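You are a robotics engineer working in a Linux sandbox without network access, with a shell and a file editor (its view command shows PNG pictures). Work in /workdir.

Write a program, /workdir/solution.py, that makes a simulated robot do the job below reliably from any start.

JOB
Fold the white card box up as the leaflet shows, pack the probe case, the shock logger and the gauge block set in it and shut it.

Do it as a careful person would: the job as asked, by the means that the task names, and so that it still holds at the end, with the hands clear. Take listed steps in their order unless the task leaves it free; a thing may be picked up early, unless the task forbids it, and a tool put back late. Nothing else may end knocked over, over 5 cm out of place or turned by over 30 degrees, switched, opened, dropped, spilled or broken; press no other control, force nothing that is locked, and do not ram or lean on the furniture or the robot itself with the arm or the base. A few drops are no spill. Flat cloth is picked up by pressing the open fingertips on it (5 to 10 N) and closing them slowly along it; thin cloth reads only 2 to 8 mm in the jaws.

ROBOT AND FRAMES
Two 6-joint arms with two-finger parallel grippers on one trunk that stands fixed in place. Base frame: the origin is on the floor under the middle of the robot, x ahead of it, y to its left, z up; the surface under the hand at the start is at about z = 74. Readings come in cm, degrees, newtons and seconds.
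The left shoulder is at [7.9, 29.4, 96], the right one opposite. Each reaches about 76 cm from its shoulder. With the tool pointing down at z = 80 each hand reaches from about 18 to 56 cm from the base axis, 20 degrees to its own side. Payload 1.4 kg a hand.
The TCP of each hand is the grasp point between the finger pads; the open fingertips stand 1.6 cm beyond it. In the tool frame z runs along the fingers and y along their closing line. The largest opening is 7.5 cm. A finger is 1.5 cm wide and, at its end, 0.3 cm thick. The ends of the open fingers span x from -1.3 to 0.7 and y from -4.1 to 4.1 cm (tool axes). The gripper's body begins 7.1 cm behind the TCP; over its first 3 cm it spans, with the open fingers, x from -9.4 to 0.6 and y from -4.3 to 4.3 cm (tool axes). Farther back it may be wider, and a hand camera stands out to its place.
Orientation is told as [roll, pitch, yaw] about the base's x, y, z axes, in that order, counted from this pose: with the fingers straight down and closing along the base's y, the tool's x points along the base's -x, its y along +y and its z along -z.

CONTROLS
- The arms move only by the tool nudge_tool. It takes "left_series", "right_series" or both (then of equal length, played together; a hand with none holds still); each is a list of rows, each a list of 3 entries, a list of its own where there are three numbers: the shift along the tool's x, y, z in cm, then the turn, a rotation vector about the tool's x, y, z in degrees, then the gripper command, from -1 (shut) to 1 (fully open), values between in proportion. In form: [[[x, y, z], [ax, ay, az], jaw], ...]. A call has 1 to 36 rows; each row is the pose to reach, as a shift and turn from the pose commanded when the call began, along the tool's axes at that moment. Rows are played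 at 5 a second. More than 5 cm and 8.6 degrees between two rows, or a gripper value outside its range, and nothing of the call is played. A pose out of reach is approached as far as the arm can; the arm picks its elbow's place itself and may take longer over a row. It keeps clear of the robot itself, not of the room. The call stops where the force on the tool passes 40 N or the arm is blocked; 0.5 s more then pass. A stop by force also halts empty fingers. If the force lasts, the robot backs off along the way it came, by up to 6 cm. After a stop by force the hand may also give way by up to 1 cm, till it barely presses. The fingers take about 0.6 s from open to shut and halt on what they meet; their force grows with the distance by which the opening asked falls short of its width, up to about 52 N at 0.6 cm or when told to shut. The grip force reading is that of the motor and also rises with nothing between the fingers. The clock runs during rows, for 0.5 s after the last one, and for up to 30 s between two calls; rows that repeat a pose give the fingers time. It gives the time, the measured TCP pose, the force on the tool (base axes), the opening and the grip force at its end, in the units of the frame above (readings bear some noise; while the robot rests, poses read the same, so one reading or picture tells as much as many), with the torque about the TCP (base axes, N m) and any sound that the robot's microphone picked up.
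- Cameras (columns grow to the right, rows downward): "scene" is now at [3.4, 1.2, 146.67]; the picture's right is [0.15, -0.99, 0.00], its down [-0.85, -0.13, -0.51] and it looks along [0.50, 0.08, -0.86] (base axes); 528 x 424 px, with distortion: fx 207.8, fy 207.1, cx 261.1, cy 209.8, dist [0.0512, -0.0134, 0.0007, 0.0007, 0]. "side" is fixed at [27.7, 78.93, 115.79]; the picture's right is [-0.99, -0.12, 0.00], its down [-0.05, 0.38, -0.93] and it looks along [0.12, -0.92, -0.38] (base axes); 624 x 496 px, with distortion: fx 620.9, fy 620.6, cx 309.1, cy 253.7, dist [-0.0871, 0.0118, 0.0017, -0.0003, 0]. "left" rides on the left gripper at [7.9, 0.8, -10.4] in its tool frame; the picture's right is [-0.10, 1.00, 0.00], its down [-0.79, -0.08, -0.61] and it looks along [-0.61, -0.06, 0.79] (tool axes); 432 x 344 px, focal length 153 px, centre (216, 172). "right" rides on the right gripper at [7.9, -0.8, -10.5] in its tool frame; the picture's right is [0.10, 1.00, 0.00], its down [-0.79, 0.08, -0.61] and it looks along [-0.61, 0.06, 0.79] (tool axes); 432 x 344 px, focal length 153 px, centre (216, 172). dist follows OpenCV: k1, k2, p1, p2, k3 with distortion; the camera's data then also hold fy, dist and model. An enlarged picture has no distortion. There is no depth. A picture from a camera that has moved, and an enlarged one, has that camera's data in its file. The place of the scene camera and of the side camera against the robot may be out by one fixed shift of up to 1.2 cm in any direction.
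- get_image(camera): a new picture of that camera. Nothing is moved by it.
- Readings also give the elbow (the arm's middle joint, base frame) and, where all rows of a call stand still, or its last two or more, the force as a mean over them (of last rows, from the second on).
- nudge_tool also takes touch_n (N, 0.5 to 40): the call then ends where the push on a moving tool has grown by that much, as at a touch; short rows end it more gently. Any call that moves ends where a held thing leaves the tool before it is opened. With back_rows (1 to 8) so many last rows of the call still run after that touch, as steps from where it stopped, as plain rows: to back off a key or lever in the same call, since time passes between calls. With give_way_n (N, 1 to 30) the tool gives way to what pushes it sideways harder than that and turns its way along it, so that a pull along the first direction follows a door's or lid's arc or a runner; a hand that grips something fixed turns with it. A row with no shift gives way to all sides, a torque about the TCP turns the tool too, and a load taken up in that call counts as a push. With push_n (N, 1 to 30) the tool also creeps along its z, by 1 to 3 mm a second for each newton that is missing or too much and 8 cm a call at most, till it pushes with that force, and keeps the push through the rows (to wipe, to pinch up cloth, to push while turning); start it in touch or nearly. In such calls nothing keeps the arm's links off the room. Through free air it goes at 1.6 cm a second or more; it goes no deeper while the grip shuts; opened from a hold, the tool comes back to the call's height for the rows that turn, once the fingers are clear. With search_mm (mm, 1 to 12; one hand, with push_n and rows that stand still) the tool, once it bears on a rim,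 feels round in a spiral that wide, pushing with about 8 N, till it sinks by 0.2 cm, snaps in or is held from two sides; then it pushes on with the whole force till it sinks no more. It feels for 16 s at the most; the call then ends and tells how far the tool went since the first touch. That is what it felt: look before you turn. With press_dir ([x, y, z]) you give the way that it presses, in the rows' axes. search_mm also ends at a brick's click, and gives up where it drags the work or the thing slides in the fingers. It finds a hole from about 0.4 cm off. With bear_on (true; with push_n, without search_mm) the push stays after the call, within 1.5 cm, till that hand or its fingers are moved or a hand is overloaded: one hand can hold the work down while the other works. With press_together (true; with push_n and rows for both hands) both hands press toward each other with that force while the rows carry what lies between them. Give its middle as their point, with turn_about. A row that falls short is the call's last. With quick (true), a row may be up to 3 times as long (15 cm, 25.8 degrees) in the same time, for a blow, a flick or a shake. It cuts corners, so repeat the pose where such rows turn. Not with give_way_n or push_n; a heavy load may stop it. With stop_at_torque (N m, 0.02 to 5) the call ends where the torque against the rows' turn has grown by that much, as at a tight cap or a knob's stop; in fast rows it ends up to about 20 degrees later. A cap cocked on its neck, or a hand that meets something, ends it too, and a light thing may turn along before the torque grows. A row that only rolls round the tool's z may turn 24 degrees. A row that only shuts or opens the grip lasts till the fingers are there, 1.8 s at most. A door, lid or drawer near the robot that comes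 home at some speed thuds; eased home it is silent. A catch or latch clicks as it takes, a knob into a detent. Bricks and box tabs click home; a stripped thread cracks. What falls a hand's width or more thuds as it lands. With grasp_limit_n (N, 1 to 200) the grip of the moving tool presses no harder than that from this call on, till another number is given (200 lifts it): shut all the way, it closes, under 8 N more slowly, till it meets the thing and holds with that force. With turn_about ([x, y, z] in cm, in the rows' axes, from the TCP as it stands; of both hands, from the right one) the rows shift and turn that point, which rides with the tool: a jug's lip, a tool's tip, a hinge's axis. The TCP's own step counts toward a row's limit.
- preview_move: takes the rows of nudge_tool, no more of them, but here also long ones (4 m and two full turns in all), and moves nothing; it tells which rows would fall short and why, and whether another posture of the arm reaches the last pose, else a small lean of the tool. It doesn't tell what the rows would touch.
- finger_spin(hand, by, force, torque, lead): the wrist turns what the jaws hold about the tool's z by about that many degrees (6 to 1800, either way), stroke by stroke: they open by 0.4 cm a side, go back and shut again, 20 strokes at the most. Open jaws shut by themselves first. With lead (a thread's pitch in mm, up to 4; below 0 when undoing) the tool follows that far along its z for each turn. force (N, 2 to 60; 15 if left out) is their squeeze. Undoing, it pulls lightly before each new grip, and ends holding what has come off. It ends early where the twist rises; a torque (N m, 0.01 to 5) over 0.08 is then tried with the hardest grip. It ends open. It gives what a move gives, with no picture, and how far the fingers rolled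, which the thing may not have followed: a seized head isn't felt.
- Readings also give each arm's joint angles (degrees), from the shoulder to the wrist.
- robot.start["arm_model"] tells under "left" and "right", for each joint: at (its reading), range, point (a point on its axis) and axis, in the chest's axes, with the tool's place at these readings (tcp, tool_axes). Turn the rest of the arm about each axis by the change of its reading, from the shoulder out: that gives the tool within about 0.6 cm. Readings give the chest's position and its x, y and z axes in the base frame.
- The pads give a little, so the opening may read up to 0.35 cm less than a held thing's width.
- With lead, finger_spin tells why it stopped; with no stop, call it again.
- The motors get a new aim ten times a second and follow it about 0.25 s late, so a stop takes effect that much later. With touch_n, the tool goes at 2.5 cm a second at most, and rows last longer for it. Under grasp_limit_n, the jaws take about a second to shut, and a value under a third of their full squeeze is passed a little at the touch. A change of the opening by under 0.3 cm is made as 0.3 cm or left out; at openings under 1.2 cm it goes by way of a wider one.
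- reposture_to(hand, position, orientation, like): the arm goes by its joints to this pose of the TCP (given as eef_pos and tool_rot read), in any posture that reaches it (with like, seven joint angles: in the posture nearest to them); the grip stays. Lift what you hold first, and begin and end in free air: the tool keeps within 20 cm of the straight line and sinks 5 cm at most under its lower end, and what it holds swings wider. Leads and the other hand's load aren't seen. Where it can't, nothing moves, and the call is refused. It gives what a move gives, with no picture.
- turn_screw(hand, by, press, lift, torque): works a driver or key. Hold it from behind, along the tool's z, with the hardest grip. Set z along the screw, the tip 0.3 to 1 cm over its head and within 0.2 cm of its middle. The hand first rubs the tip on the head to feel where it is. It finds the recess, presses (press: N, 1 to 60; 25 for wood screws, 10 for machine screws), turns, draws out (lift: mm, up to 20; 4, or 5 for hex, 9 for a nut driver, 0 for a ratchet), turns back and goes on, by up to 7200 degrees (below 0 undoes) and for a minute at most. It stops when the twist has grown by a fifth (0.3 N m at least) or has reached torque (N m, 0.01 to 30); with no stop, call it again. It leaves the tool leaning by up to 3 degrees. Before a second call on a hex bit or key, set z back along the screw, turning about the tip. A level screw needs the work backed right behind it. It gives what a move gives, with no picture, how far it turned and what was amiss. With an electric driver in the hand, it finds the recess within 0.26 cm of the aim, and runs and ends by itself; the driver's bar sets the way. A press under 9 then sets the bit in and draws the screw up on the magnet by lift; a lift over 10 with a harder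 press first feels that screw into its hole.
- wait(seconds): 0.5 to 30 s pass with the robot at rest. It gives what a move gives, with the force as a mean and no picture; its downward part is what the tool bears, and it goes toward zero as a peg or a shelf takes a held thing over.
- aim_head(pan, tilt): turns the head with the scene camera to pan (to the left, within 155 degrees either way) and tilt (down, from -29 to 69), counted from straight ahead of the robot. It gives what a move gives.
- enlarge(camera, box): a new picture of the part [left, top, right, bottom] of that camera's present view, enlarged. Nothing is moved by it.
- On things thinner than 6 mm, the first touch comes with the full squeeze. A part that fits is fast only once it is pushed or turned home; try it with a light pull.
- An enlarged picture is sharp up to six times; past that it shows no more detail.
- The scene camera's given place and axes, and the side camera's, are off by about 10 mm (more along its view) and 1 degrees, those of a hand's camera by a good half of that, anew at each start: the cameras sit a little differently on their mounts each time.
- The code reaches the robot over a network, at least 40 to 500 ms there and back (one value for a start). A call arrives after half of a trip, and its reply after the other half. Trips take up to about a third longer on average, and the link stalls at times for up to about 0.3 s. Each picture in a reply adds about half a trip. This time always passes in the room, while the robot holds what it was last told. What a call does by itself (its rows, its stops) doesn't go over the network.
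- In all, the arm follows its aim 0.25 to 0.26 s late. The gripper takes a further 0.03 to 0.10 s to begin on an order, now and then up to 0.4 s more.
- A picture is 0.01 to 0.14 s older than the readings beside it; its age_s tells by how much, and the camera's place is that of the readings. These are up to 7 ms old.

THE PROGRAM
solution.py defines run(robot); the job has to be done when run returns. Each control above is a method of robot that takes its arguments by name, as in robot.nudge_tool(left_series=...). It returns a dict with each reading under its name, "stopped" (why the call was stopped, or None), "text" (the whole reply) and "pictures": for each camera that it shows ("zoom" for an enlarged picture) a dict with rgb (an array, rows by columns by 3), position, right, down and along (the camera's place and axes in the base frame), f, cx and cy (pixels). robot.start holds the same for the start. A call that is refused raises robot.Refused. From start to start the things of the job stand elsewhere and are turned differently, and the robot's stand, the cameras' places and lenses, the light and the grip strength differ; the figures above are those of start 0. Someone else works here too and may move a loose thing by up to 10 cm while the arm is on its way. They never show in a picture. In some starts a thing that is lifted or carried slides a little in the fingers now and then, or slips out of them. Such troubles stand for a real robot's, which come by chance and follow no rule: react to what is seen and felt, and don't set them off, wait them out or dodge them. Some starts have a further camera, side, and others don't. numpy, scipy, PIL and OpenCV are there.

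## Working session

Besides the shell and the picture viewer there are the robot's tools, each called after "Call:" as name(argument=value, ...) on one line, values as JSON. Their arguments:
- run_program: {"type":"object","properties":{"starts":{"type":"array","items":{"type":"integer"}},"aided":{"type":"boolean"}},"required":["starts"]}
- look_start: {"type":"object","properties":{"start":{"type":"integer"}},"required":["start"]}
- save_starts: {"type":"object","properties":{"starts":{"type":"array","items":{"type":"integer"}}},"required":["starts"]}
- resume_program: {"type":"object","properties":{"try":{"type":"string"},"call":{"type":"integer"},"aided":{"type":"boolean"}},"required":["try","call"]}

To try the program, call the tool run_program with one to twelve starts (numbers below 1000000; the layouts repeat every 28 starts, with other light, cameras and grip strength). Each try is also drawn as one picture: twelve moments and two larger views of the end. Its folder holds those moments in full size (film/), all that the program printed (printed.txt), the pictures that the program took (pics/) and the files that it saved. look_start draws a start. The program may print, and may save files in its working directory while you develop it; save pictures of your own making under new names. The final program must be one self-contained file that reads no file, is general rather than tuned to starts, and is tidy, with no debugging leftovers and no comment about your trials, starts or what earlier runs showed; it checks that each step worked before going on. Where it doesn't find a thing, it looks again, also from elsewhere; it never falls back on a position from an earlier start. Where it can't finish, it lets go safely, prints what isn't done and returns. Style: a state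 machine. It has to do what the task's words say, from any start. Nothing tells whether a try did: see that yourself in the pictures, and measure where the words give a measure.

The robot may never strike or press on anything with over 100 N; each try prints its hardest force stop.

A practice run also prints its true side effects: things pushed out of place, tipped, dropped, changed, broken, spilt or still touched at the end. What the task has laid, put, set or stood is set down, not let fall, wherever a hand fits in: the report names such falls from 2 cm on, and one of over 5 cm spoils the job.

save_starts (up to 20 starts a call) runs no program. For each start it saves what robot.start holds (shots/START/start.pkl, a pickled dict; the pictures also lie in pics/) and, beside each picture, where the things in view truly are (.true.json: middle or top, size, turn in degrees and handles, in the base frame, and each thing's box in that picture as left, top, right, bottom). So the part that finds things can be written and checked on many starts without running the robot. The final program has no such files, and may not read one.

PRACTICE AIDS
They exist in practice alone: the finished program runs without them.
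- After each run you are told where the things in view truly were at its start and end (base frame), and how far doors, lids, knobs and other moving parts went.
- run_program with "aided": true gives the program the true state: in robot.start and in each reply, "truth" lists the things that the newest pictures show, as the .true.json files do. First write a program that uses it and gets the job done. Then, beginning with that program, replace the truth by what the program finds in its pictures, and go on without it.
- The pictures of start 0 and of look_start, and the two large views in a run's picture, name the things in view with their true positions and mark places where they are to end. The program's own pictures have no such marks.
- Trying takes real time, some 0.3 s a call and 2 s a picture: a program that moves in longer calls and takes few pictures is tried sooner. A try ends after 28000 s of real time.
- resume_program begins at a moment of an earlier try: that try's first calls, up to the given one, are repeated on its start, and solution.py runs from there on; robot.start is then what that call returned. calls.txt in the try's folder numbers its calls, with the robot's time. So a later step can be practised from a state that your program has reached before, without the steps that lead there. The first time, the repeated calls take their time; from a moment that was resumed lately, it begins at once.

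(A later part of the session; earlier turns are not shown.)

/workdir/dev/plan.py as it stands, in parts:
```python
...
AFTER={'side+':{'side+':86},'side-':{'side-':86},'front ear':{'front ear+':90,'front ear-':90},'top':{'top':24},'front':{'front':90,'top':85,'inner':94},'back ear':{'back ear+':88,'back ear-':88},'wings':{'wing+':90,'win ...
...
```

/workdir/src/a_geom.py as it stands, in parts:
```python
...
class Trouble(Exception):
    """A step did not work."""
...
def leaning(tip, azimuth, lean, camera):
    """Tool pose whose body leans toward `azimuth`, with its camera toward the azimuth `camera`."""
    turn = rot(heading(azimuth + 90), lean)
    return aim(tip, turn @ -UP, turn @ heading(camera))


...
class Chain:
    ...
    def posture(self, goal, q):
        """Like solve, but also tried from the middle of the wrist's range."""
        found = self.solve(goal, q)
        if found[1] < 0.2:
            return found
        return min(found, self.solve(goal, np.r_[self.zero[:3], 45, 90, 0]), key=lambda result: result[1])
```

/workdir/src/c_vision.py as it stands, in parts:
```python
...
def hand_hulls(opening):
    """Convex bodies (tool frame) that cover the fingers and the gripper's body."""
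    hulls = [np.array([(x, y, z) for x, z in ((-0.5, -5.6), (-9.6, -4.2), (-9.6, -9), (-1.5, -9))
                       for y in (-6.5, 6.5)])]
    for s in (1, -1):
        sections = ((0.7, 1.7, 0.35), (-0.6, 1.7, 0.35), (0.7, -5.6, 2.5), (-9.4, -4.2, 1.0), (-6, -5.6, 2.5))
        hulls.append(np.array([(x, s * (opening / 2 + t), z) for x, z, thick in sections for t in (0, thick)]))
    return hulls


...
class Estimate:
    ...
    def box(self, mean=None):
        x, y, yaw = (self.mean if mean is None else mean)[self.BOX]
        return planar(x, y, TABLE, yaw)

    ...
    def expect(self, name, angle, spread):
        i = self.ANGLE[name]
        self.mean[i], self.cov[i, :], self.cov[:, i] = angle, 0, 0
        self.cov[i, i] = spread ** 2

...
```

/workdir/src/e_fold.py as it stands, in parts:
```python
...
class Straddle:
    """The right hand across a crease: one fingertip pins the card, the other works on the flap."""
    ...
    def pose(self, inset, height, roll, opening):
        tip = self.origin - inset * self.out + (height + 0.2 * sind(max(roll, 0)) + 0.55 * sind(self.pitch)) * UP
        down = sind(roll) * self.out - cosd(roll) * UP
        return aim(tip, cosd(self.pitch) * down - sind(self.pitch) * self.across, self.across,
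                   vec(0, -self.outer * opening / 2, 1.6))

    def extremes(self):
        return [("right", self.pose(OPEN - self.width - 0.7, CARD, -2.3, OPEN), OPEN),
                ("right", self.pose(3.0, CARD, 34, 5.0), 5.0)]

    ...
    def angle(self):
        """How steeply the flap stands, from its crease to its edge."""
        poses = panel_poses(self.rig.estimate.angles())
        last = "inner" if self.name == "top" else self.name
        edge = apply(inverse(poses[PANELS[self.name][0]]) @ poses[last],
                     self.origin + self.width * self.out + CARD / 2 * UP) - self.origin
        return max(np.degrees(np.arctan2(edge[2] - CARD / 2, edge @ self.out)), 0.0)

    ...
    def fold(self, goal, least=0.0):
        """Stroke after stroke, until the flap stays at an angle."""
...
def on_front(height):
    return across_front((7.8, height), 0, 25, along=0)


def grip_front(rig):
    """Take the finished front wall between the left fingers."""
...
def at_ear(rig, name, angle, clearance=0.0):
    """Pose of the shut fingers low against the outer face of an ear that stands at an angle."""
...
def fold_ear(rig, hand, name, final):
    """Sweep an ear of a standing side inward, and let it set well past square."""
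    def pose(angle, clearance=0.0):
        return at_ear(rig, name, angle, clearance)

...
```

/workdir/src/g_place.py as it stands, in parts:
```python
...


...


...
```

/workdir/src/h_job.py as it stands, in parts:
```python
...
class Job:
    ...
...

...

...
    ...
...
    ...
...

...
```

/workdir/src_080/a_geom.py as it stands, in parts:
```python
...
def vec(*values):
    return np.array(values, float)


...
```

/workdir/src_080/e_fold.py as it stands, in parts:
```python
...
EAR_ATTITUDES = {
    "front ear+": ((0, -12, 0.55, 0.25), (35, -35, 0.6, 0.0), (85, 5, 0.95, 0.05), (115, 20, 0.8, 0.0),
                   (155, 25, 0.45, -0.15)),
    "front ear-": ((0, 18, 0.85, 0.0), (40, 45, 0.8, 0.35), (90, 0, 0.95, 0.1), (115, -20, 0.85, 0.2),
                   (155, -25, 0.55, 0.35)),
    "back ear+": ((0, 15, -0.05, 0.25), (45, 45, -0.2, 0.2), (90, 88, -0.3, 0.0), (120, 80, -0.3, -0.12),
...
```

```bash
        rig.move("left", [stop(spot, force * way)], 0.8)
    DBG("lifted")
    rig.wait(2)
    rig.move("left", [stop((6.5, 8)), stop((10, 8.5)), stop((14, 9))], 1.5)
    rig.estimate.expect("top", 34, 6)
    rig.disturb(0.2, 0.7)
    watch_front(rig, {"front": (0, 81)})


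def roll_front(rig):
    """Roll the inner wall over the ears with one fingertip, backed by the other, and squeeze the two flat."""
    def rolling(front, top, inner, lean, off, press, backing):
        spot, way = on_inner(rig, front, top, inner, 3.0)
        outward = vec(sind(front), -cosd(front))
        depth = (vec(FLOOR_X, CARD / 2) - spot) @ outward + CARD / 2 + off
        opening = max(depth / (vec(cosd(lean), -sind(lean)) @ outward), 0.8)
        tip = vec(0, -opening / 2, 1.6)
        return across_front(spot, lean, 20, tip), opening, press * way - vec(backing, 0, 0), tip

    spot = on_inner(rig, *(rig.angle(name) for name in ("front", "top", "inner")), 2.6)[0]
    start = across_front(spot, 45, 20, vec(0, -2, 1.6))
    rig.travel("left", rigid(None, (3, 0, 2)) @ start, 4.0, 0)
    rig.move("left", [(rigid(None, (2, 0, 0)) @ start, 4.0), (start, 4.0)], 0.8)
    for step in ROLL:
        rig.move("left", [rolling(*step)] * 2, 0.6)
        DBG("roll %d" % (step[1] + step[2]))
    low, backing = across_front((7.9, 1.6), 0, 20), vec(-3, 0, 0)
    rig.move("left", [(across_front((7.4, 2.9), 4, 20), 2.6, backing)] * 2 + [(low, 2.6, backing)] * 3
             + [(low, 1.3, backing)] * 4 + [(low, 0, backing)] * 5, 0.8)
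    DBG("squeezed")
    return rig.arms["left"].opening < 1.3


def lock_front(rig):
    """Rock the wall in a light grip so that the tabs find their slots, then press them home. Gives the clicks."""
    def holding(lean):
        return across_front((7.8, 1.2), lean, 20)

    clicks = rig.clicks
    rig.travel("left", raised(holding(0), 5.5), 4, 8)
    rig.look("left")
    rig.move("left", [(holding(0), 4)] * 2, 1.5)
    rig.move("left", [(holding(0), 0)] * 8, grasp_limit_n=10)
    rig.move("left", [(holding(lean), 0) for lean in (4, -4, -8, 0) for _ in range(6)])
    DBG("rocked")
    rig.let_go("left", 4.0)
    rig.disturb(0.3, 1)
    top = leaning(vec(7.6, 0, 5.4), 0, 5, 0)
    rig.travel("left", raised(top, 2), 3.0, 8)
    rig.look("left")
    rig.move("left", [(top, 3.0, -force * UP) for force in (0, 4, 8, 12, 16, 20) for _ in range(3)], 0.6)
    DBG("pressed")
    rig.let_go("left")
    return rig.clicks - clicks
E
cat > src/f_lid.py <<'E'


# ---------------------------------------------------------------- the lid

def on_lid(rig, back, lid, radius, off=0.3):
    """A spot on the middle line of the lid's outer face, and the way that a push there goes."""
    pose = panel_poses({**rig.estimate.angles(), "back": back, "lid": lid})["lid"]
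    return apply(pose, vec(LID_X - radius, 0, -off)), pose[:3, 2]


def at_flap(rig, back, lid, clear=0.0):
    flap = panel_poses({**rig.estimate.angles(), "back": back, "lid": lid})["flap"]
    return aim(apply(flap, vec(FLAP_X - 1.8 - clear, 3.0, CARD / 2)), flap[:3, 0], vec(0, 1, 0))


def lift_lid(rig):
    """Take the standing flap and lift the lid by it, far enough to get a finger under it afterwards."""
    rig.travel("right", at_flap(rig, 0, 0, 5), 4)
    rig.look("right")
    rig.move("right", [(at_flap(rig, 0, 0), 4)] * 2 + [(at_flap(rig, 0, 0), 0)] * 3, 1.5, grasp_limit_n=20)
    rig.move("right", [(at_flap(rig, *angles), 0, UP) for angles in ((8, 5), (18, 6), (28, 6), (38, 6))], 1.5)
    DBG("lid lifted")
    rig.wait(2)
    rig.move("right", [(at_flap(rig, 28, 4), 0), (at_flap(rig, 18, 0), 0)], 1.5)
    rig.move("right", [(at_flap(rig, 18, 0), 4)] * 3 + [(at_flap(rig, 18, 0, 6), 4)], 2.0, grasp_limit_n=200)
    rig.disturb(0.2, 0.7)
    rig.look("right", {"back": (0, 45)})


def behind(spot, lean):
    return leaning(spot + vec(0, 3, 0), 147, lean, 57)


def get_behind_lid(rig):
    """Bring the shut right fingers down beyond the lid's end, to where they can get under it."""
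    spot = on_lid(rig, rig.angle("back"), rig.angle("lid"), 13)[0]
    low = vec(spot[0], 0, max(1.5, spot[2] - 3))
    rig.travel("right", behind(vec(low[0] - 5, 0, spot[2] + 9), 20), 0, spot[2] + 9)
    rig.move("right", [(behind(low + vec(-7, 0, 4.5), 55), 0)])
    rig.trim("right")
    rig.move("right", [(behind(low + vec(-5, 0, 1), 55), 0), (behind(low, 55), 0)], 1.5)


def raise_back(rig):
    """Push the lid up from behind until the back wall stands against its ears."""
    get_behind_lid(rig)
    path = [(back, 6) for back in np.linspace(rig.angle("back") + 10, 92, 6)] + [(92, 18)]
    rig.move("right", [(behind(spot, 55), 0, way) for spot, way in (on_lid(rig, *angles, 13) for angles in path)], 1.5)
    DBG("back up")
    rig.wait(8)
    rig.move("right", [(behind(on_lid(rig, back, 0, 13)[0], 55), 0) for back in (80, 65, 50, 38, 28)], 2.0)


def shoehorn(lean, depth):
    """Stop at which the fingers straddle the front wall, the inner one lying on its top as a ramp."""
    opening = (1.1 + sind(lean)) / cosd(lean) + 0.3
    tip = vec(7.2, 5.25) - depth * vec(sind(lean), cosd(lean))
    return across_front(tip, lean, 20, vec(0, -opening / 2, 1.6), 0.5), opening


def shut_lid(rig):
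    """Push the lid over with the right hand while a left finger leads its flap inside the front wall."""
    def push(*path, step=0.7):
        stops = []
        for back, lid, force in path:
            spot, way = on_lid(rig, back, lid, 11)
            stops.append((behind(spot - vec(0, 1.5, 0), np.interp(lid, (0, 90), (55, 35))), 0, force * way))
        rig.move("right", stops, step)

    rig.travel("left", raised(shoehorn(45, 1.0)[0], 3), 4.0)
    rig.look("left")
    rig.move("left", [(shoehorn(45, 1.0)[0], 4.0)] + [shoehorn(45, 1.0)] * 2, 1.0)
    push((55, 0, 1), (70, 4, 1), (90, 10, 1), (90, 30, 1), (90, 45, 1), (90, 55, 1), (90, 63, 1), step=1.5)
    DBG("ajar")
    rig.move("left", [shoehorn(lean, 1.0) for lean in (35, 25)], 1.0)
    push((90, 68, 2), (90, 73, 3), (90, 78, 3), (90, 81, 3))
    DBG("flap in")
    rig.move("left", [(shoehorn(lean, depth)[0], 3.0) for lean, depth in ((25, 1), (35, 0.3), (40, -1), (45, -6))], 0.7)
    push((90, 86, 3), (90, 90, 3), (90, 90, 4))
    DBG("lid down")
    rig.wait(2)
    rig.let_go("right", height=10)


# ---------------------------------------------------------------- the goods

GRASP_HEIGHT = 0.75  # of the fingertips over the bottom of the goods


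def over_goods(place, lean, tilt):
    """Pose that grasps goods at a place (x, y, azimuth), leaning along them and tilted across them."""
    turn = rot(heading(place[2]), tilt) @ rot(heading(place[2] + 90), lean)
    return aim(vec(place[0], place[1], TABLE + 0.4 + GRASP_HEIGHT), turn @ -UP, turn @ heading(place[2]))


def choose_grasp(rig, place, opening):
    """The most upright grasp (base frame) that the left arm can take clear of its stand, and its lean."""
    options = [(abs(tilt) + 0.3 * abs(lean - 20) + 4 * (sind(place[2] + flip) < -0.3), flip, lean, tilt)
               for flip in (0, 180) for lean in (20, 35, 8) for tilt in range(-30, 31, 5)]
    for _, flip, lean, tilt in sorted(options):
        pose = over_goods((place[0], place[1], place[2] + flip), lean, tilt)
        points = np.vstack([hand_points(raised(pose, lift), opening) for lift in (0, 6)])
        if (stand_clearance(points).min() > 0 and rig.plan.clearance("tall", points).min() > 0
                and rig.reaches("left", [pose, raised(pose, 7)])):
            return pose, lean
    raise Trouble("the goods lie out of reach")


def spot_goods(rig, name):
    view = rig.picture("left")
    return sight_goods(view, view.camera, name)


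def pick(rig, name, place):
    """Take one of the goods, which lay at about this place. Gives the lean of the hand along it."""
    width = GOODS[name][1]
    opening = min(width + 2.6, OPEN)
    for height in (7, 3, 3, 3):
        pose, lean = choose_grasp(rig, place, opening)
        rig.travel("left", raised(inverse(rig.box()) @ pose, height), opening, 8)
        seen = spot_goods(rig, name)
        if seen is None:
            raise Trouble("the %s is not where it was" % name)
        moved, place = np.linalg.norm(seen[:2] - place[:2]), seen
        if height < 7 and moved < 1:
            break
    pose, lean = choose_grasp(rig, place, opening)
    pose = inverse(rig.box()) @ pose
    rig.move("left", [(raised(pose, 2.5), opening)] + [(pose, opening)] * 2 + [(pose, 0)] * 3, 1.5, grasp_limit_n=40)
    if abs(rig.arms["left"].opening - width) > 0.7:
        raise Trouble("the %s is not in the grip" % name)
    return lean


def put(rig, name, lean, place):
    """Carry what the left hand holds to a place (x, y) on the box's floor and set it down."""
    width, arm = GOODS[name][1], rig.arms["left"]
    pose = leaning(vec(place[0], place[1], CARD + GRASP_HEIGHT), 0, lean, 0)
    rows = rig.journey("left", rig.box() @ raised(pose, 6), 0, 7.5)
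    if not rig.play({"left": rows}, carrying=True) or arm.opening < width - 0.7:
        raise Trouble("the %s slipped from the grip" % name)
    rig.trim("left")
    rig.glance("left")
    rig.move("left", [(raised(pose, 5), 0), (pose, 0), (pose, 0, -2 * UP)], 1.0, carrying=True)
    DBG("put")
    rig.let_go("left", max(arm.opening, width) + 0.6)
    rig.disturb(0.4, 1.5)
E
cat > src/g_place.py <<'E'


# ---------------------------------------------------------------- where the blank has to lie

HOLD_SIDES = on_card(16, 20, 25)
HOLD_FRONT = on_card(-5.5, 180, 37)
HOLD_LID = on_card(2, 0, 33)
BEST_PLACE = planar(40, -11.5, TABLE, 90)


def hand_points(pose, opening):
    return apply(pose, np.vstack(hand_hulls(opening) + WRIST_HULLS))


def stand_clearance(points):
    """How far points (base frame) are from the room that the robot keeps round its own stand."""
    return np.maximum(points[..., 0] - 20.5, points[..., 2] - 93)


def demands(rig, step):
    """The far-flung (hand, pose, opening) of a step, and how much the left and the right arm's posture matter."""
    if step in ("side+", "side-"):
        return Straddle(rig, step).extremes() + [("left", HOLD_SIDES, 6)], (0.3, 0.5)
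    if step in ("front ear", "back ear"):
        hand = "left" if step == "front ear" else "right"
        poses = [(hand, at_ear(rig, step + side, angle, 1), 0) for side in "+-" for angle in (-10, 40, 90, 150)]
        if hand == "left":
            return poses + [("right", HOLD_FRONT, 6)], (0.7, 0.2)
        return poses + [("left", on_front(2), 1)], (0.4, 0.5)
    if step == "top":
        return Straddle(rig, step).extremes(), (0.2, 0.4)
    if step == "front":
        spots = (((19, 1.3), 45), ((4.5, 5), 45), ((7.8, 1.2), -8))
        return [("left", across_front(spot, lean, 20), 4) for spot, lean in spots] + [("right", HOLD_FRONT, 6)], (1.2, 0.2)
    if step == "wings":
        poses = [pose for name in ("wing+", "wing-", "flap") for pose in Straddle(rig, name).extremes()]
        return poses + [("left", HOLD_LID, 6)], (0.4, 0.6)
    poses = [("right", behind(vec(*spot), lean), 0) for *spot, lean in ((-33, 0, 2.5, 55), (-6, 0, 18, 55), (2, 0, 6, 35))]
    poses += [("left", leaning(vec(0, y, 7), 0, 20, 0), 5) for y in (-5, 5)]
    return poses + [("left", HOLD_LID, 6), ("left", shoehorn(25, 1)[0], 2)], (0.7, 0.5)


def card_points(angles):
    names, points, _ = edge_samples(1.5)
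    poses = panel_poses(angles)
    return np.array([apply(poses[name], point) for name, point in zip(names, points)])


def crowding(rig, places, card, hands, margin):
    """For each place (x, y, yaw): by how much the card and the hands would come too near to anything."""
    def placed(points):
        c, s = cosd(places[:, 2:]), sind(places[:, 2:])
        x, y, z = points.T
        return np.stack(np.broadcast_arrays(places[:, :1] + c * x - s * y, places[:, 1:2] + s * x + c * y, z + TABLE), -1)

    plan, both = rig.plan, np.vstack([card, hands])
    floor = np.c_[rectangle(-FLOOR_X, FLOOR_X, -FLOOR_Y, FLOOR_Y), np.zeros(4)]
    rooms = [plan.clearance("tray", placed(both[both[:, 2] < 1.6])) - 0.3,
             plan.clearance("tall", placed(both)) - 0.5 + 0.15 * both[:, 2],
             plan.clearance("edge", placed(floor)) - 0.5,
             placed(card)[..., 0] - 12]
    if len(hands):
        rooms.append(stand_clearance(placed(hands)))
    return sum(np.maximum(margin - room.min(axis=1), 0) for room in rooms)


def choose_place(rig, step):
    """A better place (x, y, yaw) for the blank during a step, or None if it lies well enough."""
    poses, weights = demands(rig, step)
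    card = card_points(rig.estimate.angles())
    hands = np.vstack([hand_points(pose, opening) for _, pose, opening in poses])

    def costs(places, margin):
        total = 5 * crowding(rig, places, card, hands, margin)
        for hand, weight in zip(HANDS, weights):
            base = rig.arms[hand].chain.points[0]
            x, y = (base[:2] - places[:, :2]).T
            c, s = cosd(places[:, 2]), sind(places[:, 2])
            best = apply(inverse(BEST_PLACE), base)
            total += weight * np.hypot(c * x + s * y - best[0], c * y - s * x - best[1])
        return total

    def reachable(x, y, yaw):
        return all(rig.reaches(hand, [planar(x, y, TABLE, yaw) @ pose], 2) for hand, pose, _ in poses)

    grid = np.stack(np.meshgrid(np.arange(30, 46.), np.arange(-26, -7.), np.arange(66, 109., 3)), -1).reshape(-1, 3)
    goal = next((place for place in grid[np.argsort(costs(grid, 0.8))[:150]] if reachable(*place)), None)
    here = rig.estimate.mean[Estimate.BOX]
    now, then = costs(np.array([here, here if goal is None else goal]), 0.0)
    DBG("place %s: %s %.1f -> %s %.1f" % (step, here.round(1), now, goal, then), False)
    return None if now < then + 3 and reachable(*here) else goal


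def detour(rig, start, goal):
    """Places along a way from one place to another that keeps clear of the tray and the leaflet."""
    card, shares = card_points(rig.estimate.angles()), np.linspace(0, 1, 9)[1:, None]
    ways = [start + shares * (goal - start) + np.sin(np.pi * shares) * vec(x, y, 0)
            for x in range(-6, 7, 2) for y in range(-6, 7, 2)]
    return min(ways, key=lambda way: crowding(rig, way, card, np.zeros((0, 3)), 0.5).sum()
               + 0.15 * np.linalg.norm(way[3, :2] - (start + goal)[:2] / 2))


def drag(rig, goal):
    """Slide the blank to a place (x, y, yaw) with both right fingertips pressed on its floor."""
    camera = rig.bearing("right", np.zeros(3))[0]
    spot = on_card(-1, camera, 15)
    rig.travel("right", raised(spot, 7), OPEN)
    rig.look("right")
    start, back = rig.estimate.mean[Estimate.BOX].copy(), inverse(rig.box())
    way = [back @ planar(x, y, TABLE, yaw) @ spot for x, y, yaw in detour(rig, start, goal)]
    rig.move("right", [(raised(spot, 1), OPEN), (spot, OPEN), (spot, OPEN, -14 * UP)], 1.2)
    slip = inverse(spot) @ rig.local("right")
    rig.move("right", [(pose @ slip, OPEN, -14 * UP) for pose in way], 1.0)
    aimed = end = way[-1] @ slip
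    for _ in range(3):
        miss = end @ inverse(rig.local("right"))
        short = (end - rig.local("right"))[:3, 3] * (1, 1, 0)
        if np.linalg.norm(short) < 0.4:
            break
        aimed = rigid(None, short) @ turn_about(aimed[:3, 3], UP, azimuth_of(miss[:3, 0])) @ aimed
        rig.move("right", [(aimed, OPEN, -14 * UP)] * 2, 1.0)
    moved = rig.tool("right") @ inverse(spot @ slip)
    rig.let_go("right")
    rig.estimate.mean[Estimate.BOX] = moved[0, 3], moved[1, 3], azimuth_of(moved[:3, 0])
    rig.disturb(0.5 + 0.05 * np.linalg.norm((goal - start)[:2]), 2 + 0.3 * abs(goal[2] - start[2]))
    rig.look("right")
E
cat > src/h_job.py <<'E'


# ---------------------------------------------------------------- the job

CRUSH = {"side": (((137, 8, 35), (140, 13, 30), (143, 17, 27), (148, 21, 25)), 7),
         "wing": (((140, 7, 35), (147, 11, 28)), 6)}


class Job:
    """The state machine. Each state does one step, checks it and gives the next state."""

    TRIES = 4

    def __init__(self, robot):
        self.rig = Rig(robot)
        self.holds = {}
        self.packed = {}

    def run(self):
        state, failures = self.find_blank, {}
        while state:
            DBG(state.__name__, False)
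            try:
                state = state()
            except Trouble as trouble:
                DBG("TROUBLE %s" % trouble)
                failures[state] = failures.get(state, 0) + 1
                if failures[state] >= self.TRIES or not self.recover():
                    print("Not done from this step on: %s (%s)." % (state.__name__.replace("_", " "), trouble))
                    return

    # -- helpers

    def release(self, *hands):
        for hand in hands:
            if self.holds.pop(hand, None) is not None:
                self.rig.let_go(hand, max(4.5, self.rig.arms[hand].opening))

    def hold(self, hand, pose, force):
        if self.holds.get(hand) is not pose:
            self.release(hand)
            self.holds[hand] = pose
            hold(self.rig, hand, pose, force)

    def place_for(self, step):
        for _ in range(4):
            goal = choose_place(self.rig, step)
            if goal is None:
                return
            self.release(*HANDS)
            self.rig.park("left")
            drag(self.rig, goal)

    def survey(self):
        """Find the box, the tray and the leaflet from above, then the box again with the right hand's camera."""
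        rig, estimate = self.rig, self.rig.estimate
        view = rig.overview()
        rig.plan = Plan(view, view.reported)
        place, score = rig.plan.find(estimate.angles(), BEST_PLACE[:2, 3])
        DBG("survey %s %.2f" % (place, score), False)
        if score < 0.4:
            raise Trouble("the box is not in view")
        rig.plan.chart(planar(place[0], place[1], TABLE, place[2]), estimate.angles())
        estimate.mean[Estimate.BOX] = place
        rig.disturb(1.8, 3)
        self.sight("right")
        rig.plan.offset = place[:2] - estimate.mean[:2]

    def sight(self, hand):
        """Look down on the box with one hand, from further spots if need be, and check that hand's camera."""
        rig, calibrated = self.rig, False
        for x, height in ((0, 12), (-3, 16), (3, 10)):
            spot = vec(x + 8 * (hand == "left"), 0, height + 8 * (rig.angle("back") > 20))
            azimuth, distance = rig.bearing(hand, spot)
            rig.travel(hand, leaning(spot, azimuth, np.clip(3 * (distance - 40), 0, 45), azimuth), OPEN, spot[2])
            calibrated = calibrated or rig.calibrate(hand)
            if calibrated and rig.glance(hand)[0] > 0.5:
                return
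        raise Lost("the box is not where it was")

    def recover(self):
        """Take the hands off the work and find it anew. False if that fails."""
        self.holds = {}
        for _ in range(3):
            try:
                for hand in HANDS:
                    if apply(self.rig.local(hand), TIP)[2] < 8:
                        self.rig.let_go(hand, min(OPEN, self.rig.arms[hand].opening + 2))
                self.survey()
                return True
            except Trouble:
                DBG("recovery failed")
        return False

    def raise_flap(self, name, least):
        """Fold a side or a wing up so that it stays at an angle."""
        flap = Straddle(self.rig, name)
        flap.fold(50)
        for _ in range(3):
            if flap.angle() >= least:
                return
            flap.overbend(*CRUSH[name[:-1]])
        if flap.angle() < least - 4:
            raise Trouble("the %s springs back" % name)

    def fold_ears(self, hand, kind):
        for name in (kind + "+", kind + "-"):
            for final in (155, 160, 165):
                if self.rig.angle(name) < 84:
                    fold_ear(self.rig, hand, name, final)
            if self.rig.angle(name) < 80:
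                raise Trouble("the %s springs back" % name)

    # -- states

    def find_blank(self):
        self.survey()
        self.place_for("side+")
        self.rig.park("right")
        self.sight("left")
        return self.fold_sides

    def fold_sides(self):
        for name in ("side+", "side-"):
            if self.rig.angle(name) < 83:
                self.place_for(name)
                self.hold("left", HOLD_SIDES, 14)
                for ear in riders(name)[1:]:
                    self.rig.estimate.expect(ear, self.rig.angle(ear), 4)
                self.raise_flap(name, 83)
        self.release("left")
        return self.fold_front_ears

    def fold_front_ears(self):
        self.place_for("front ear")
        self.hold("right", HOLD_FRONT, 14)
        self.fold_ears("left", "front ear")
        self.release("right")
        return self.start_inner_wall

    def start_inner_wall(self):
        self.rig.park("left")
        self.place_for("top")
        Straddle(self.rig, "top").fold(22, 5.2)
        return self.raise_front_wall

    def raise_front_wall(self):
        self.place_for("front")
        self.hold("right", HOLD_FRONT, 18)
        lift_front(self.rig)
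        if self.rig.angle("front") < 35:
            raise Trouble("the front wall stays down")
        return self.roll_inner_wall

    def roll_inner_wall(self):
        rig = self.rig
        self.hold("right", HOLD_FRONT, 18)
        flat = roll_front(rig)
        rig.let_go("left", 4.0 if flat else OPEN)
        if not flat:
            rig.estimate.expect("top", 55, 10)
            rig.estimate.expect("inner", 35, 10)
            watch_front(rig, {"front": (30, 93)})
            raise Trouble("the inner wall does not go over")
        for name, angle in (("front", 90), ("top", 72), ("inner", 107), ("side+", 88), ("side-", 88),
                            ("front ear+", 90), ("front ear-", 90)):
            rig.estimate.expect(name, angle, 1.5)
        rig.disturb(0.3, 1)
        return self.lock_front_wall

    def lock_front_wall(self):
        self.release("right")
        self.rig.park("right")
        clicks = 0
        for _ in range(3):
            clicks += lock_front(self.rig)
            if clicks >= 2:
                self.rig.estimate.expect("top", 85, 1.5)
                self.rig.estimate.expect("inner", 94, 1.5)
                return self.fold_back_ears
        raise Trouble("the tabs do not click")

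    def fold_back_ears(self):
        self.place_for("back ear")
        self.holds["left"] = on_front(2)
        grip_front(self.rig)
        self.fold_ears("right", "back ear")
        self.release("left")
        return self.fold_wings_and_flap

    def fold_wings_and_flap(self):
        self.place_for("wings")
        self.hold("left", HOLD_LID, 16)
        for name in ("wing+", "wing-"):
            self.raise_flap(name, 85)
        Straddle(self.rig, "flap").fold(50)
        return self.raise_back_wall

    def raise_back_wall(self):
        rig = self.rig
        self.place_for("lid")
        self.hold("left", HOLD_LID, 16)
        for _ in range(3):
            if rig.angle("back") + rig.angle("lid") < 5:
                lift_lid(rig)
        if rig.angle("back") + rig.angle("lid") < 5:
            raise Trouble("the lid stays flat")
        raise_back(rig)
        self.release("left")
        rig.estimate.expect("lid", 4, 4)
        rig.look("left", {"back": (0, 90)})
        if rig.angle("back") < 30:
            raise Trouble("the back wall stays down")
        return self.pack

    def pack(self):
        rig = self.rig
        for name, place in (("gauge block set", (0.3, -5.1)), ("shock logger", (0.3, 5.3)), ("probe case", (-0.6, 0.2))):
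            if name not in self.packed:
                lean = pick(rig, name, self.find_goods(name))
                put(rig, name, lean, place)
                rig.look("left")
                seen = spot_goods(rig, name)
                if seen is None or np.linalg.norm(apply(inverse(rig.box()), vec(*seen[:2], 0))[:2] - place) > 1.5:
                    raise Trouble("the %s is not in its place" % name)
                self.packed[name] = seen
        return self.shut

    def find_goods(self, name):
        """Look for one of the goods in the survey's picture, then with the left hand's camera."""
        rig = self.rig
        seen = sight_goods(rig.plan.view, rig.plan.view.reported, name)
        if seen is not None:
            return seen - (*rig.plan.offset, 0)
        for x, y in ((38, 18), (48, 18), (36, 2), (30, 20)):
            rig.travel("left", inverse(rig.box()) @ leaning(vec(x, y, TABLE + 16), 160, 15, 160), OPEN, 16)
            seen = spot_goods(rig, name)
            if seen is not None:
                return seen
        raise Trouble("the %s is not in view" % name)

    def shut(self):
        rig = self.rig
        if gap(rig.local("right"), behind(on_lid(rig, 28, 0, 13)[0], 55))[0] > 5:
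            get_behind_lid(rig)
        shut_lid(rig)
        rig.estimate.expect("back", 88, 3)
        rig.estimate.expect("flap", 88, 3)
        rig.estimate.expect("lid", 92, 3)
        rig.disturb(0.5, 2)
        rig.park("right")
        rig.travel("left", leaning(vec(12, 3, 12), 30, 15, 30), OPEN)
        rig.glance("left")
        rig.park("left")
        DBG("end")
        return None


def run(robot):
    Job(robot).run()
E
python3 - <<'E'
p='/workdir/src/c_world.py'; s=open(p).read()
s=s.replace('''    def __init__(self, view, camera):
        self.eye = camera[:3, 3]''','''    def __init__(self, view):
        camera = view.reported
        self.view, self.eye = view, camera[:3, 3]''')
open(p,'w').write(s)
p='/workdir/src/h_job.py'; s=open(p).read()
s=s.replace('''        view = rig.overview()
        rig.plan = Plan(view, view.reported)
''','''        rig.plan = Plan(rig.overview())
''')
open(p,'w').write(s)
E
sed -i 's/Plan(v,v.reported)/Plan(v)/' dev/sv.py
cat > dev/plan.py <<'E'
import glob,pickle,zlib,base64,json,time
exec(open('/workdir/dev/sv.py').read().split("if __name__")[0])
for f in sorted(glob.glob('/workdir/src/[d-x]_*.py')): exec(open(f).read())
np.set_printoptions(precision=1,suppress=True,linewidth=200)
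class Dummy:
    start=pickle.load(open('/workdir/shots/0/start.pkl','rb'))
LAST=['']
def DBG(t,p=True): LAST[0]=t
def rig_for(s):
    g=Rig(Dummy()); v=View(loadpic(survey_file(s))); P=Plan(v)
    pl,sc=P.find(FLAT,vec(40,-15)); P.chart(planar(pl[0],pl[1],74,pl[2]),FLAT); b=truth(s)['white card box']
    g.estimate.mean[:3]=*b['centre'][:2],b['yaw']%360-90; P.offset=pl[:2]-g.estimate.mean[:2]; g.plan=P; return g
AFTER={'side+':{'side+':86},'side-':{'side-':86},'front ear':{'front ear+':90,'front ear-':90},'top':{'top':24},'front':{'front':90,'top':85,'inner':94},'back ear':{'back ear+':88,'back ear-':88},'wings':{'wing+':90,'wing-':90,'flap':70},'lid':{}}
if __name__=='__main__':
  for s in map(int,sys.argv[1:]):
    g=rig_for(s); out=[]; t0=time.time()
    for step,after in AFTER.items():
        goal=choose_place(g,step)
        if goal is not None: g.estimate.mean[:3]=goal
        poses,_=demands(g,step); cr=crowding(g,g.estimate.mean[None,:3],card_points(g.estimate.angles()),np.vstack([hand_points(p,o) for _,p,o in poses]),0)[0]
        ok=all(g.reaches(h,[g.box()@p],2) for h,p,_ in poses)
        out.append('%s%s%s%s'%(step[:2]+step[-1],'' if goal is None else '(%d %d %d)'%tuple(goal),'!%.1f'%cr if cr>0 else '','' if ok else ' IK'))
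        for n,a in after.items(): g.estimate.expect(n,a,1)
    print(s,' '.join(out),'%.0fs'%(time.time()-t0))
E
python3 dev/plan.py 4 6 8 15 16 17 19 21 22 23 26 27 1 11 14 18
```

```text
4 si+(39 -9 81) si-(35 -15 84) frr(44 -10 90)!6.3 top(38 -13 87) frt bar(40 -8 90)!5.7 wis(39 -23 84)!0.2 lid(39 -10 93) 4s
6 si+(40 -16 84) si-(38 -16 84) frr(45 -15 96)!2.0 top(42 -17 81) frt(38 -18 84) bar(41 -22 84)!0.8 wis(40 -11 90) lid(41 -9 93) 4s
8 si+(43 -22 75) si- frr IK top frt(39 -18 90) bar(41 -11 90) wis lid(39 -11 93) 8s
15 si+(40 -11 90) si- frr(45 -8 96) top frt bar(41 -11 90) wis lid(41 -9 93) 3s
16 si+(39 -17 81) si-(37 -16 84) frr!5.6 top frt(38 -18 84) bar(41 -8 90)!4.7 wis(38 -9 90)!1.1 lid(40 -9 93) 3s
17 si+ si- frr IK top frt(38 -21 81) bar(41 -11 90) wis lid(41 -9 93) 7s
19 si+(40 -18 84) si-(38 -18 84) frr(44 -15 93)!3.6 top(42 -17 81) frt(38 -19 84) bar(39 -11 90)!4.1 wis lid(41 -9 93) 3s
21 si+(41 -16 84) si- frr(40 -16 87)!2.9 top frt bar(40 -8 93)!1.8 wis(38 -8 90) lid(41 -9 93) 3s
22 si+(42 -16 84) si- frr(45 -15 96) top(42 -16 84) frt bar wis lid(41 -9 93) 4s
23 si+(40 -16 84) si- frr(45 -15 96) top(40 -16 84) frt(38 -18 84) bar(41 -11 90) wis lid(41 -9 93) 3s
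26 si+(40 -11 90) si- frr(45 -10 93) top frt(40 -12 90) bar!0.4 wis lid(41 -9 93) 3s
27 si+(40 -14 87) si- frr(45 -15 96) top(39 -14 87) frt bar(41 -11 90) wis lid(41 -9 93) 4s
1 si+(38 -12 90)!0.4 si-(35 -14 84) frr(45 -11 93)!2.3 top(39 -11 90) frt bar(44 -20 78)!1.7 wis(41 -16 84) lid(41 -9 93) 4s
11 si+(40 -19 81) si- frr(42 -16 90)!2.9 top(43 -19 78) frt(38 -20 81) bar(41 -11 90)!1.9 wis(39 -11 90) lid(41 -9 93) 4s
14 si+(40 -16 84) si- frr(43 -17 93)!1.8 top(42 -17 81) frt(38 -18 84) bar(41 -11 90)!1.5 wis(40 -13 87) lid(41 -9 93) 3s
18 si+(40 -11 90) si- frr(45 -8 96) top frt bar(42 -18 87) wis(40 -11 90) lid(41 -9 93) 3s
```

```bash
cd /workdir; cat > /tmp/t.py <<'E'
exec(open('/workdir/dev/plan.py').read().split("if __name__")[0].replace("if __name__","")) if False else None
src=open('/workdir/dev/plan.py').read(); exec(src[:src.rindex("if __name__")])
g=rig_for(15); g.estimate.mean[:3]=40,-11.5,90
for step,after in AFTER.items():
    poses,_=demands(g,step)
    for h,p,o in poses:
        P=hand_points(g.box()@p,o); c=stand_clearance(P); k=c.argmin(); far=P[:,0]-0.15*(P[:,2]-74); j=far.argmax()
        q,m=g.arms[h].chain.posture(g.box()@p,g.arms[h].q)
        print(step,h[0],'stand %.1f'%c[k],P[k],'far %.1f'%far[j],P[j],'q',q.round().astype(int),'%.1f'%m) if c[k]<3 or far[j]>55 or q[2]<35 or abs(q[3])>78 else None
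    for n,a in after.items(): g.estimate.expect(n,a,1)
E
python3 /tmp/t.py
```

```text
side+ r stand 1.6 [ 22.1 -12.5  84.5] far 34.3 [35.3 -4.4 80.2] q [ 43  27 128  23  92 -48] 0.0
side- r stand 24.2 [44.7 -4.4 80.2] far 56.9 [57.7 -4.4 79.7] q [ 24  66  54  62  89 -66] 0.0
front ear l stand -3.5 [17.  -2.2 85.8] far 31.3 [32.7  1.5 83.7] q [ 56  25 136 -11  85 -49] 0.0
front ear l stand 1.0 [21.5  2.8 86.5] far 38.6 [39.8 12.9 81.9] q [ 44  28 128   1  67 -77] 0.0
front ear l stand 25.6 [46.1  1.7 82.6] far 60.2 [61.7 -1.7 83.7] q [ 25  66  57  38  54 -36] 0.0
front ear l stand 15.2 [35.7 12.4 82. ] far 56.2 [57.6  3.8 83.4] q [27 48 95  3 66 -4] 0.0
front l stand 2.3 [22.8 14.  84.7] far 44.1 [44.5 18.3 76.9] q [ 18  35 138 -31  58  37] 0.0
front l stand 2.3 [22.8 -0.5 88.4] far 43.6 [44.5  3.8 80.6] q [ 39  35 121 -23  73  55] 0.0
front l stand 2.3 [22.8 -7.2 86.1] far 43.2 [ 44.5 -11.4  82.9] q [ 51  53  77  44 110  48] 0.0
back ear r stand -0.4 [ 20.1 -26.   83.9] far 34.2 [ 35.5 -30.4  82.5] q [  7   7 158   1  89  82] 0.0
back ear r stand 0.8 [ 21.3 -20.1  89.9] far 41.1 [ 42.4 -27.6  82.8] q [  0  18 142   9  80  49] 0.0
back ear r stand 26.3 [ 46.8 -23.3  83.6] far 60.2 [ 61.9 -17.9  85.8] q [  7  69  45  75  72 -73] 0.0
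back ear r stand 18.6 [ 39.1 -34.5  87.7] far 57.7 [ 58.9 -23.1  82. ] q [  4  49  84  45  69 -43] 0.0
wings r stand 2.8 [ 23.3 -32.   84.5] far 35.6 [ 36.5 -23.9  80.2] q [  2  17 144  16  90 -88] 0.0
wings r stand 23.0 [ 43.5 -23.9  80.2] far 55.6 [ 56.5 -23.9  79.7] q [  1  52  81  49  90 -89] 0.0
lid r stand 0.5 [ 21.  -50.7  83.8] far 42.8 [ 44.5 -50.6  85.2] q [-48  55  91  54  38 -25] 0.0
lid r stand 2.3 [ 22.8 -12.9  91.6] far 44.0 [ 46.1 -13.1  88.5] q [ 18  20 135  -3  69  56] 0.0
lid l stand 18.0 [38.5 -9.5 87.9] far 49.4 [51.5 -9.5 87.9] q [ 45  73  25  68  76 -43] 1.2
```

```bash
cd /workdir; python3 - <<'E'
import cv2
a=cv2.imread('runs/081_start4/pics/004_zoom.png'); b=cv2.imread('shots/4/pics/000_side.png'); c=cv2.imread('shots/16/pics/000_side.png')
import numpy as np
a=cv2.resize(a,None,fx=496/a.shape[0],fy=496/a.shape[0])
cv2.imwrite('/tmp/a.png',np.hstack([a]+[x for x in (b,c) if x is not None])); print(a.shape)
E
cat shots/4/pics/000_side.json
```

```text
(496, 616, 3)
{"position": [21.67, 77.97, 112.92], "right": [-0.9886, -0.1503, 0.0], "down": [-0.0547, 0.3596, -0.9315], "along": [0.14, -0.9209, -0.3637], "f": 620.9, "cx": 309.1, "cy": 253.7, "fy": 620.6, "dist": [-0.0871, 0.0118, 0.0017, -0.0003, 0], "model": "radial", "age_s": 0.04}
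```

View /tmp/a.png

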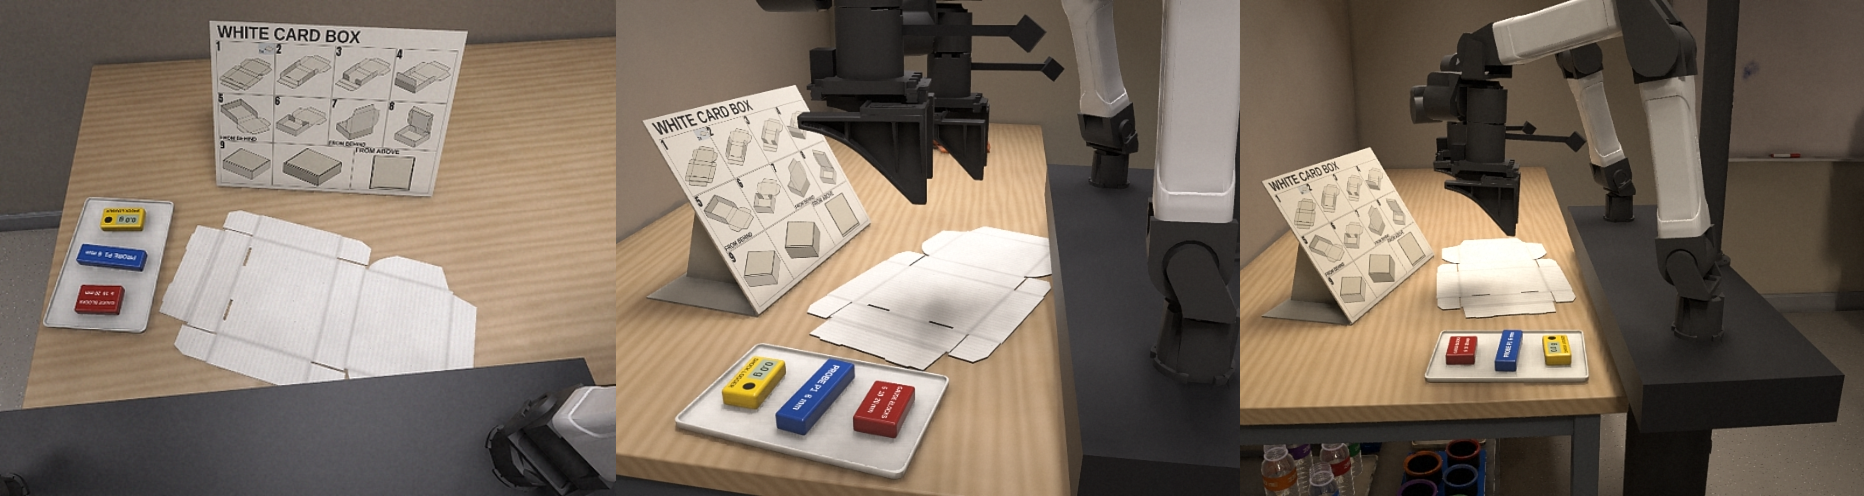

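```bash
cd /workdir; python3 - <<'E'
def sub(p,*pairs):
    s=open(p).read()
    for a,b in zip(pairs[::2],pairs[1::2]):
        assert a in s,(p,a); s=s.replace(a,b)
    open(p,'w').write(s)
sub('src/c_vision.py','''    hulls = [np.array([(x, y, z) for x, z in ((-0.5, -5.6), (-9.6, -4.2), (-9.6, -9), (-1.5, -9))
                       for y in (-6.5, 6.5)])]''','''    half = max(4.5, opening / 2 + 2.7)
    hulls = [np.array([(x, y, z) for x, z in ((-0.5, -5.6), (-9.6, -4.2), (-9.6, -9), (-1.5, -9))
                       for y in (-half, half)])]''')
sub('src/g_place.py','0.15 * both[:, 2]','0.45 * both[:, 2]',
'''    if step in ("front ear", "back ear"):
        hand = "left" if step == "front ear" else "right"
        poses = [(hand, at_ear(rig, step + side, angle, 1), 0) for side in "+-" for angle in (-10, 40, 90, 150)]
''','''    if step in EAR_ATTITUDES:
        hand = "left" if step.startswith("front") else "right"
        poses = [(hand, at_ear(rig, step, angle, 1), 0) for angle in (-10, 40, 90, 150)]
''','''    if step == "wings":
        poses = [pose for name in ("wing+", "wing-", "flap") for pose in Straddle(rig, name).extremes()]
        return poses + [("left", HOLD_LID, 6)], (0.4, 0.6)
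''','''    if step in ("wing+", "wing-", "flap"):
        return Straddle(rig, step).extremes() + [("left", HOLD_LID, 6)], (0.4, 0.6)
''','leaning(vec(0, y, 7), 0, 20, 0)','leaning(vec(0, y, 7), 0, 30, 0)','points[..., 0] - 20.5, points[..., 2] - 93','points[..., 0] - 20, points[..., 2] - 92')
sub('src/f_lid.py','abs(lean - 20)','abs(lean - 30)','for lean in (20, 35, 8)','for lean in (30, 38, 22)')
sub('src/h_job.py','''    def fold_ears(self, hand, kind):
        for name in (kind + "+", kind + "-"):
            for final in (155, 160, 165):
                if self.rig.angle(name) < 84:
                    fold_ear(self.rig, hand, name, final)
            if self.rig.angle(name) < 80:
                raise Trouble("the %s springs back" % name)
''','''    def grip(self):
        if self.holds.get("left") != "front wall":
            self.release("left")
            self.holds["left"] = "front wall"
            grip_front(self.rig)

    def turn_in(self, hand, ear):
        for final in (155, 160, 165):
            fold_ear(self.rig, hand, ear, final)
            if self.rig.angle(ear) >= 84:
                return
        if self.rig.angle(ear) < 80:
            raise Trouble("the %s springs back" % ear)
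''','''        self.place_for("front ear")
        self.hold("right", HOLD_FRONT, 14)
        self.fold_ears("left", "front ear")
''','''        for ear in ("front ear+", "front ear-"):
            if self.rig.angle(ear) < 84:
                self.place_for(ear)
                self.hold("right", HOLD_FRONT, 14)
                self.turn_in("left", ear)
''','''        self.place_for("back ear")
        self.holds["left"] = on_front(2)
        grip_front(self.rig)
        self.fold_ears("right", "back ear")
''','''        for ear in ("back ear+", "back ear-"):
            if self.rig.angle(ear) < 84:
                self.place_for(ear)
                self.grip()
                self.turn_in("right", ear)
''','''        self.place_for("wings")
        self.hold("left", HOLD_LID, 16)
        for name in ("wing+", "wing-"):
            self.raise_flap(name, 85)
        Straddle(self.rig, "flap").fold(50)
''','''        for name in ("wing+", "wing-"):
            if self.rig.angle(name) < 85:
                self.place_for(name)
                self.hold("left", HOLD_LID, 16)
                self.raise_flap(name, 85)
        self.place_for("flap")
        self.hold("left", HOLD_LID, 16)
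        Straddle(self.rig, "flap").fold(50)
''','''        if self.holds.get(hand) is not pose:
            self.release(hand)
            self.holds[hand] = pose
''','''        if self.holds.get(hand) != pose.tolist():
            self.release(hand)
            self.holds[hand] = pose.tolist()
''')
sub('dev/plan.py',"'front ear':{'front ear+':90,'front ear-':90}","'front ear+':{'front ear+':90},'front ear-':{'front ear-':90}","'back ear':{'back ear+':88,'back ear-':88},'wings':{'wing+':90,'wing-':90,'flap':70}","'back ear+':{'back ear+':88},'back ear-':{'back ear-':88},'wing+':{'wing+':90},'wing-':{'wing-':90},'flap':{'flap':70}")
E
python3 dev/plan.py 4 6 8 15 16 17 19 21 22 23 26 27 1 11 14 18; python3 /tmp/t.py | grep "ear\|lid"
```

```text
4 si+(38 -12 87) si- fr+(41 -19 84) fr-(37 -13 87) top frt ba+(41 -18 81) ba-(36 -15 84) wi+(38 -13 87) wi-!0.2 flp lid(40 -11 90) 3s
6 si+(40 -16 84) si- fr+!0.1 fr-(36 -16 84) top frt(38 -18 84) ba+(41 -11 90) ba- wi+ wi- flp lid 3s
8 si+(43 -22 75) si- fr+(41 -22 84) fr-(39 -21 90) top frt(39 -18 90) ba+(41 -11 90) ba- wi+ wi- flp lid 4s
15 si+(40 -11 90) si- fr+(44 -8 96) fr- top frt ba+ ba-(40 -11 90) wi+ wi- flp lid 3s
16 si+(39 -17 81) si- fr+!0.5 fr-(36 -16 84) top frt(38 -18 84) ba+(41 -11 81) ba-(38 -13 87) wi+ wi- flp lid(40 -11 90) 3s
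17 si+ si- fr+(42 -19 87) fr-(36 -20 84) top frt!0.7 ba+(41 -11 90) ba- wi+ wi- flp lid 4s
19 si+(40 -18 84) si- fr+!0.1 fr-(36 -18 84) top frt(38 -19 84) ba+(41 -11 90) ba-!0.2 wi+ wi- flp lid 3s
21 si+(41 -16 84) si- fr+ fr-(36 -16 84) top frt(38 -17 84) ba+(41 -15 84) ba- wi+ wi- flp lid(40 -11 90) 4s
22 si+(42 -16 84) si- fr+ fr-(36 -17 84) top frt!0.7 ba+(41 -11 90) ba- wi+ wi- flp lid 4s
23 si+(40 -16 84) si- fr+!0.1 fr-(36 -16 84) top frt!0.7 ba+(41 -11 90) ba- wi+ wi- flp lid 4s
26 si+(40 -11 90) si- fr+(43 -10 93) fr- top frt(40 -12 90) ba+ ba- wi+ wi- flp lid 4s
27 si+(40 -14 87) si- fr+!0.6 fr- top frt ba+ ba- wi+ wi- flp lid(40 -11 90) 4s
1 si+(38 -12 90) si-(36 -13 87) fr+(42 -14 90) fr- top frt(40 -12 90) ba+ ba-(37 -11 90) wi+ wi- flp lid(40 -11 90) 4s
11 si+(39 -19 81) si- fr+!0.5 fr-(31 -18 78) top(43 -19 78) frt(38 -20 81) ba+(41 -13 87) ba- wi+ wi- flp lid(40 -11 90) 4s
14 si+(40 -16 84) si- fr+!0.1 fr-(36 -16 84) top frt(38 -18 84) ba+(41 -11 90) ba- wi+ wi-!0.2 flp lid 4s
18 si+(40 -11 90) si- fr+(44 -8 96) fr- top frt ba+ ba-(40 -11 90) wi+ wi- flp lid 4s
front ear+ l stand -1.1 [18.9 -2.6 86.5] far 29.7 [30.9 13.7 82.3] q [ 56  25 136 -11  85 -49] 0.0
front ear- l stand 26.2 [46.2 13.6 78.9] far 58.3 [59.8 -2.3 84.2] q [ 25  66  57  38  54 -36] 0.0
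back ear+ r stand 0.2 [ 20.2 -14.   89.6] far 32.4 [ 33.6 -30.9  82. ] q [  7   7 158   1  89  82] 0.0
back ear+ r stand 1.3 [ 21.3 -20.1  89.9] far 39.7 [ 40.9 -28.9  82.2] q [  0  18 142   9  80  49] 0.0
back ear- r stand 28.7 [ 48.7 -23.7  83.1] far 58.2 [ 60.  -17.5  86.3] q [  7  69  45  75  72 -73] 0.0
back ear- r stand 19.1 [ 39.1 -34.5  87.7] far 56.1 [ 57.4 -21.9  82.5] q [  4  49  84  45  69 -43] 0.0
lid r stand 1.0 [ 21.  -50.7  83.8] far 42.4 [ 43.9 -51.5  83.5] q [-48  55  91  54  38 -25] 0.0
lid r stand 2.8 [ 22.8 -12.9  91.6] far 43.2 [ 45.2 -14.4  87.3] q [ 18  20 135  -3  69  56] 0.0
```

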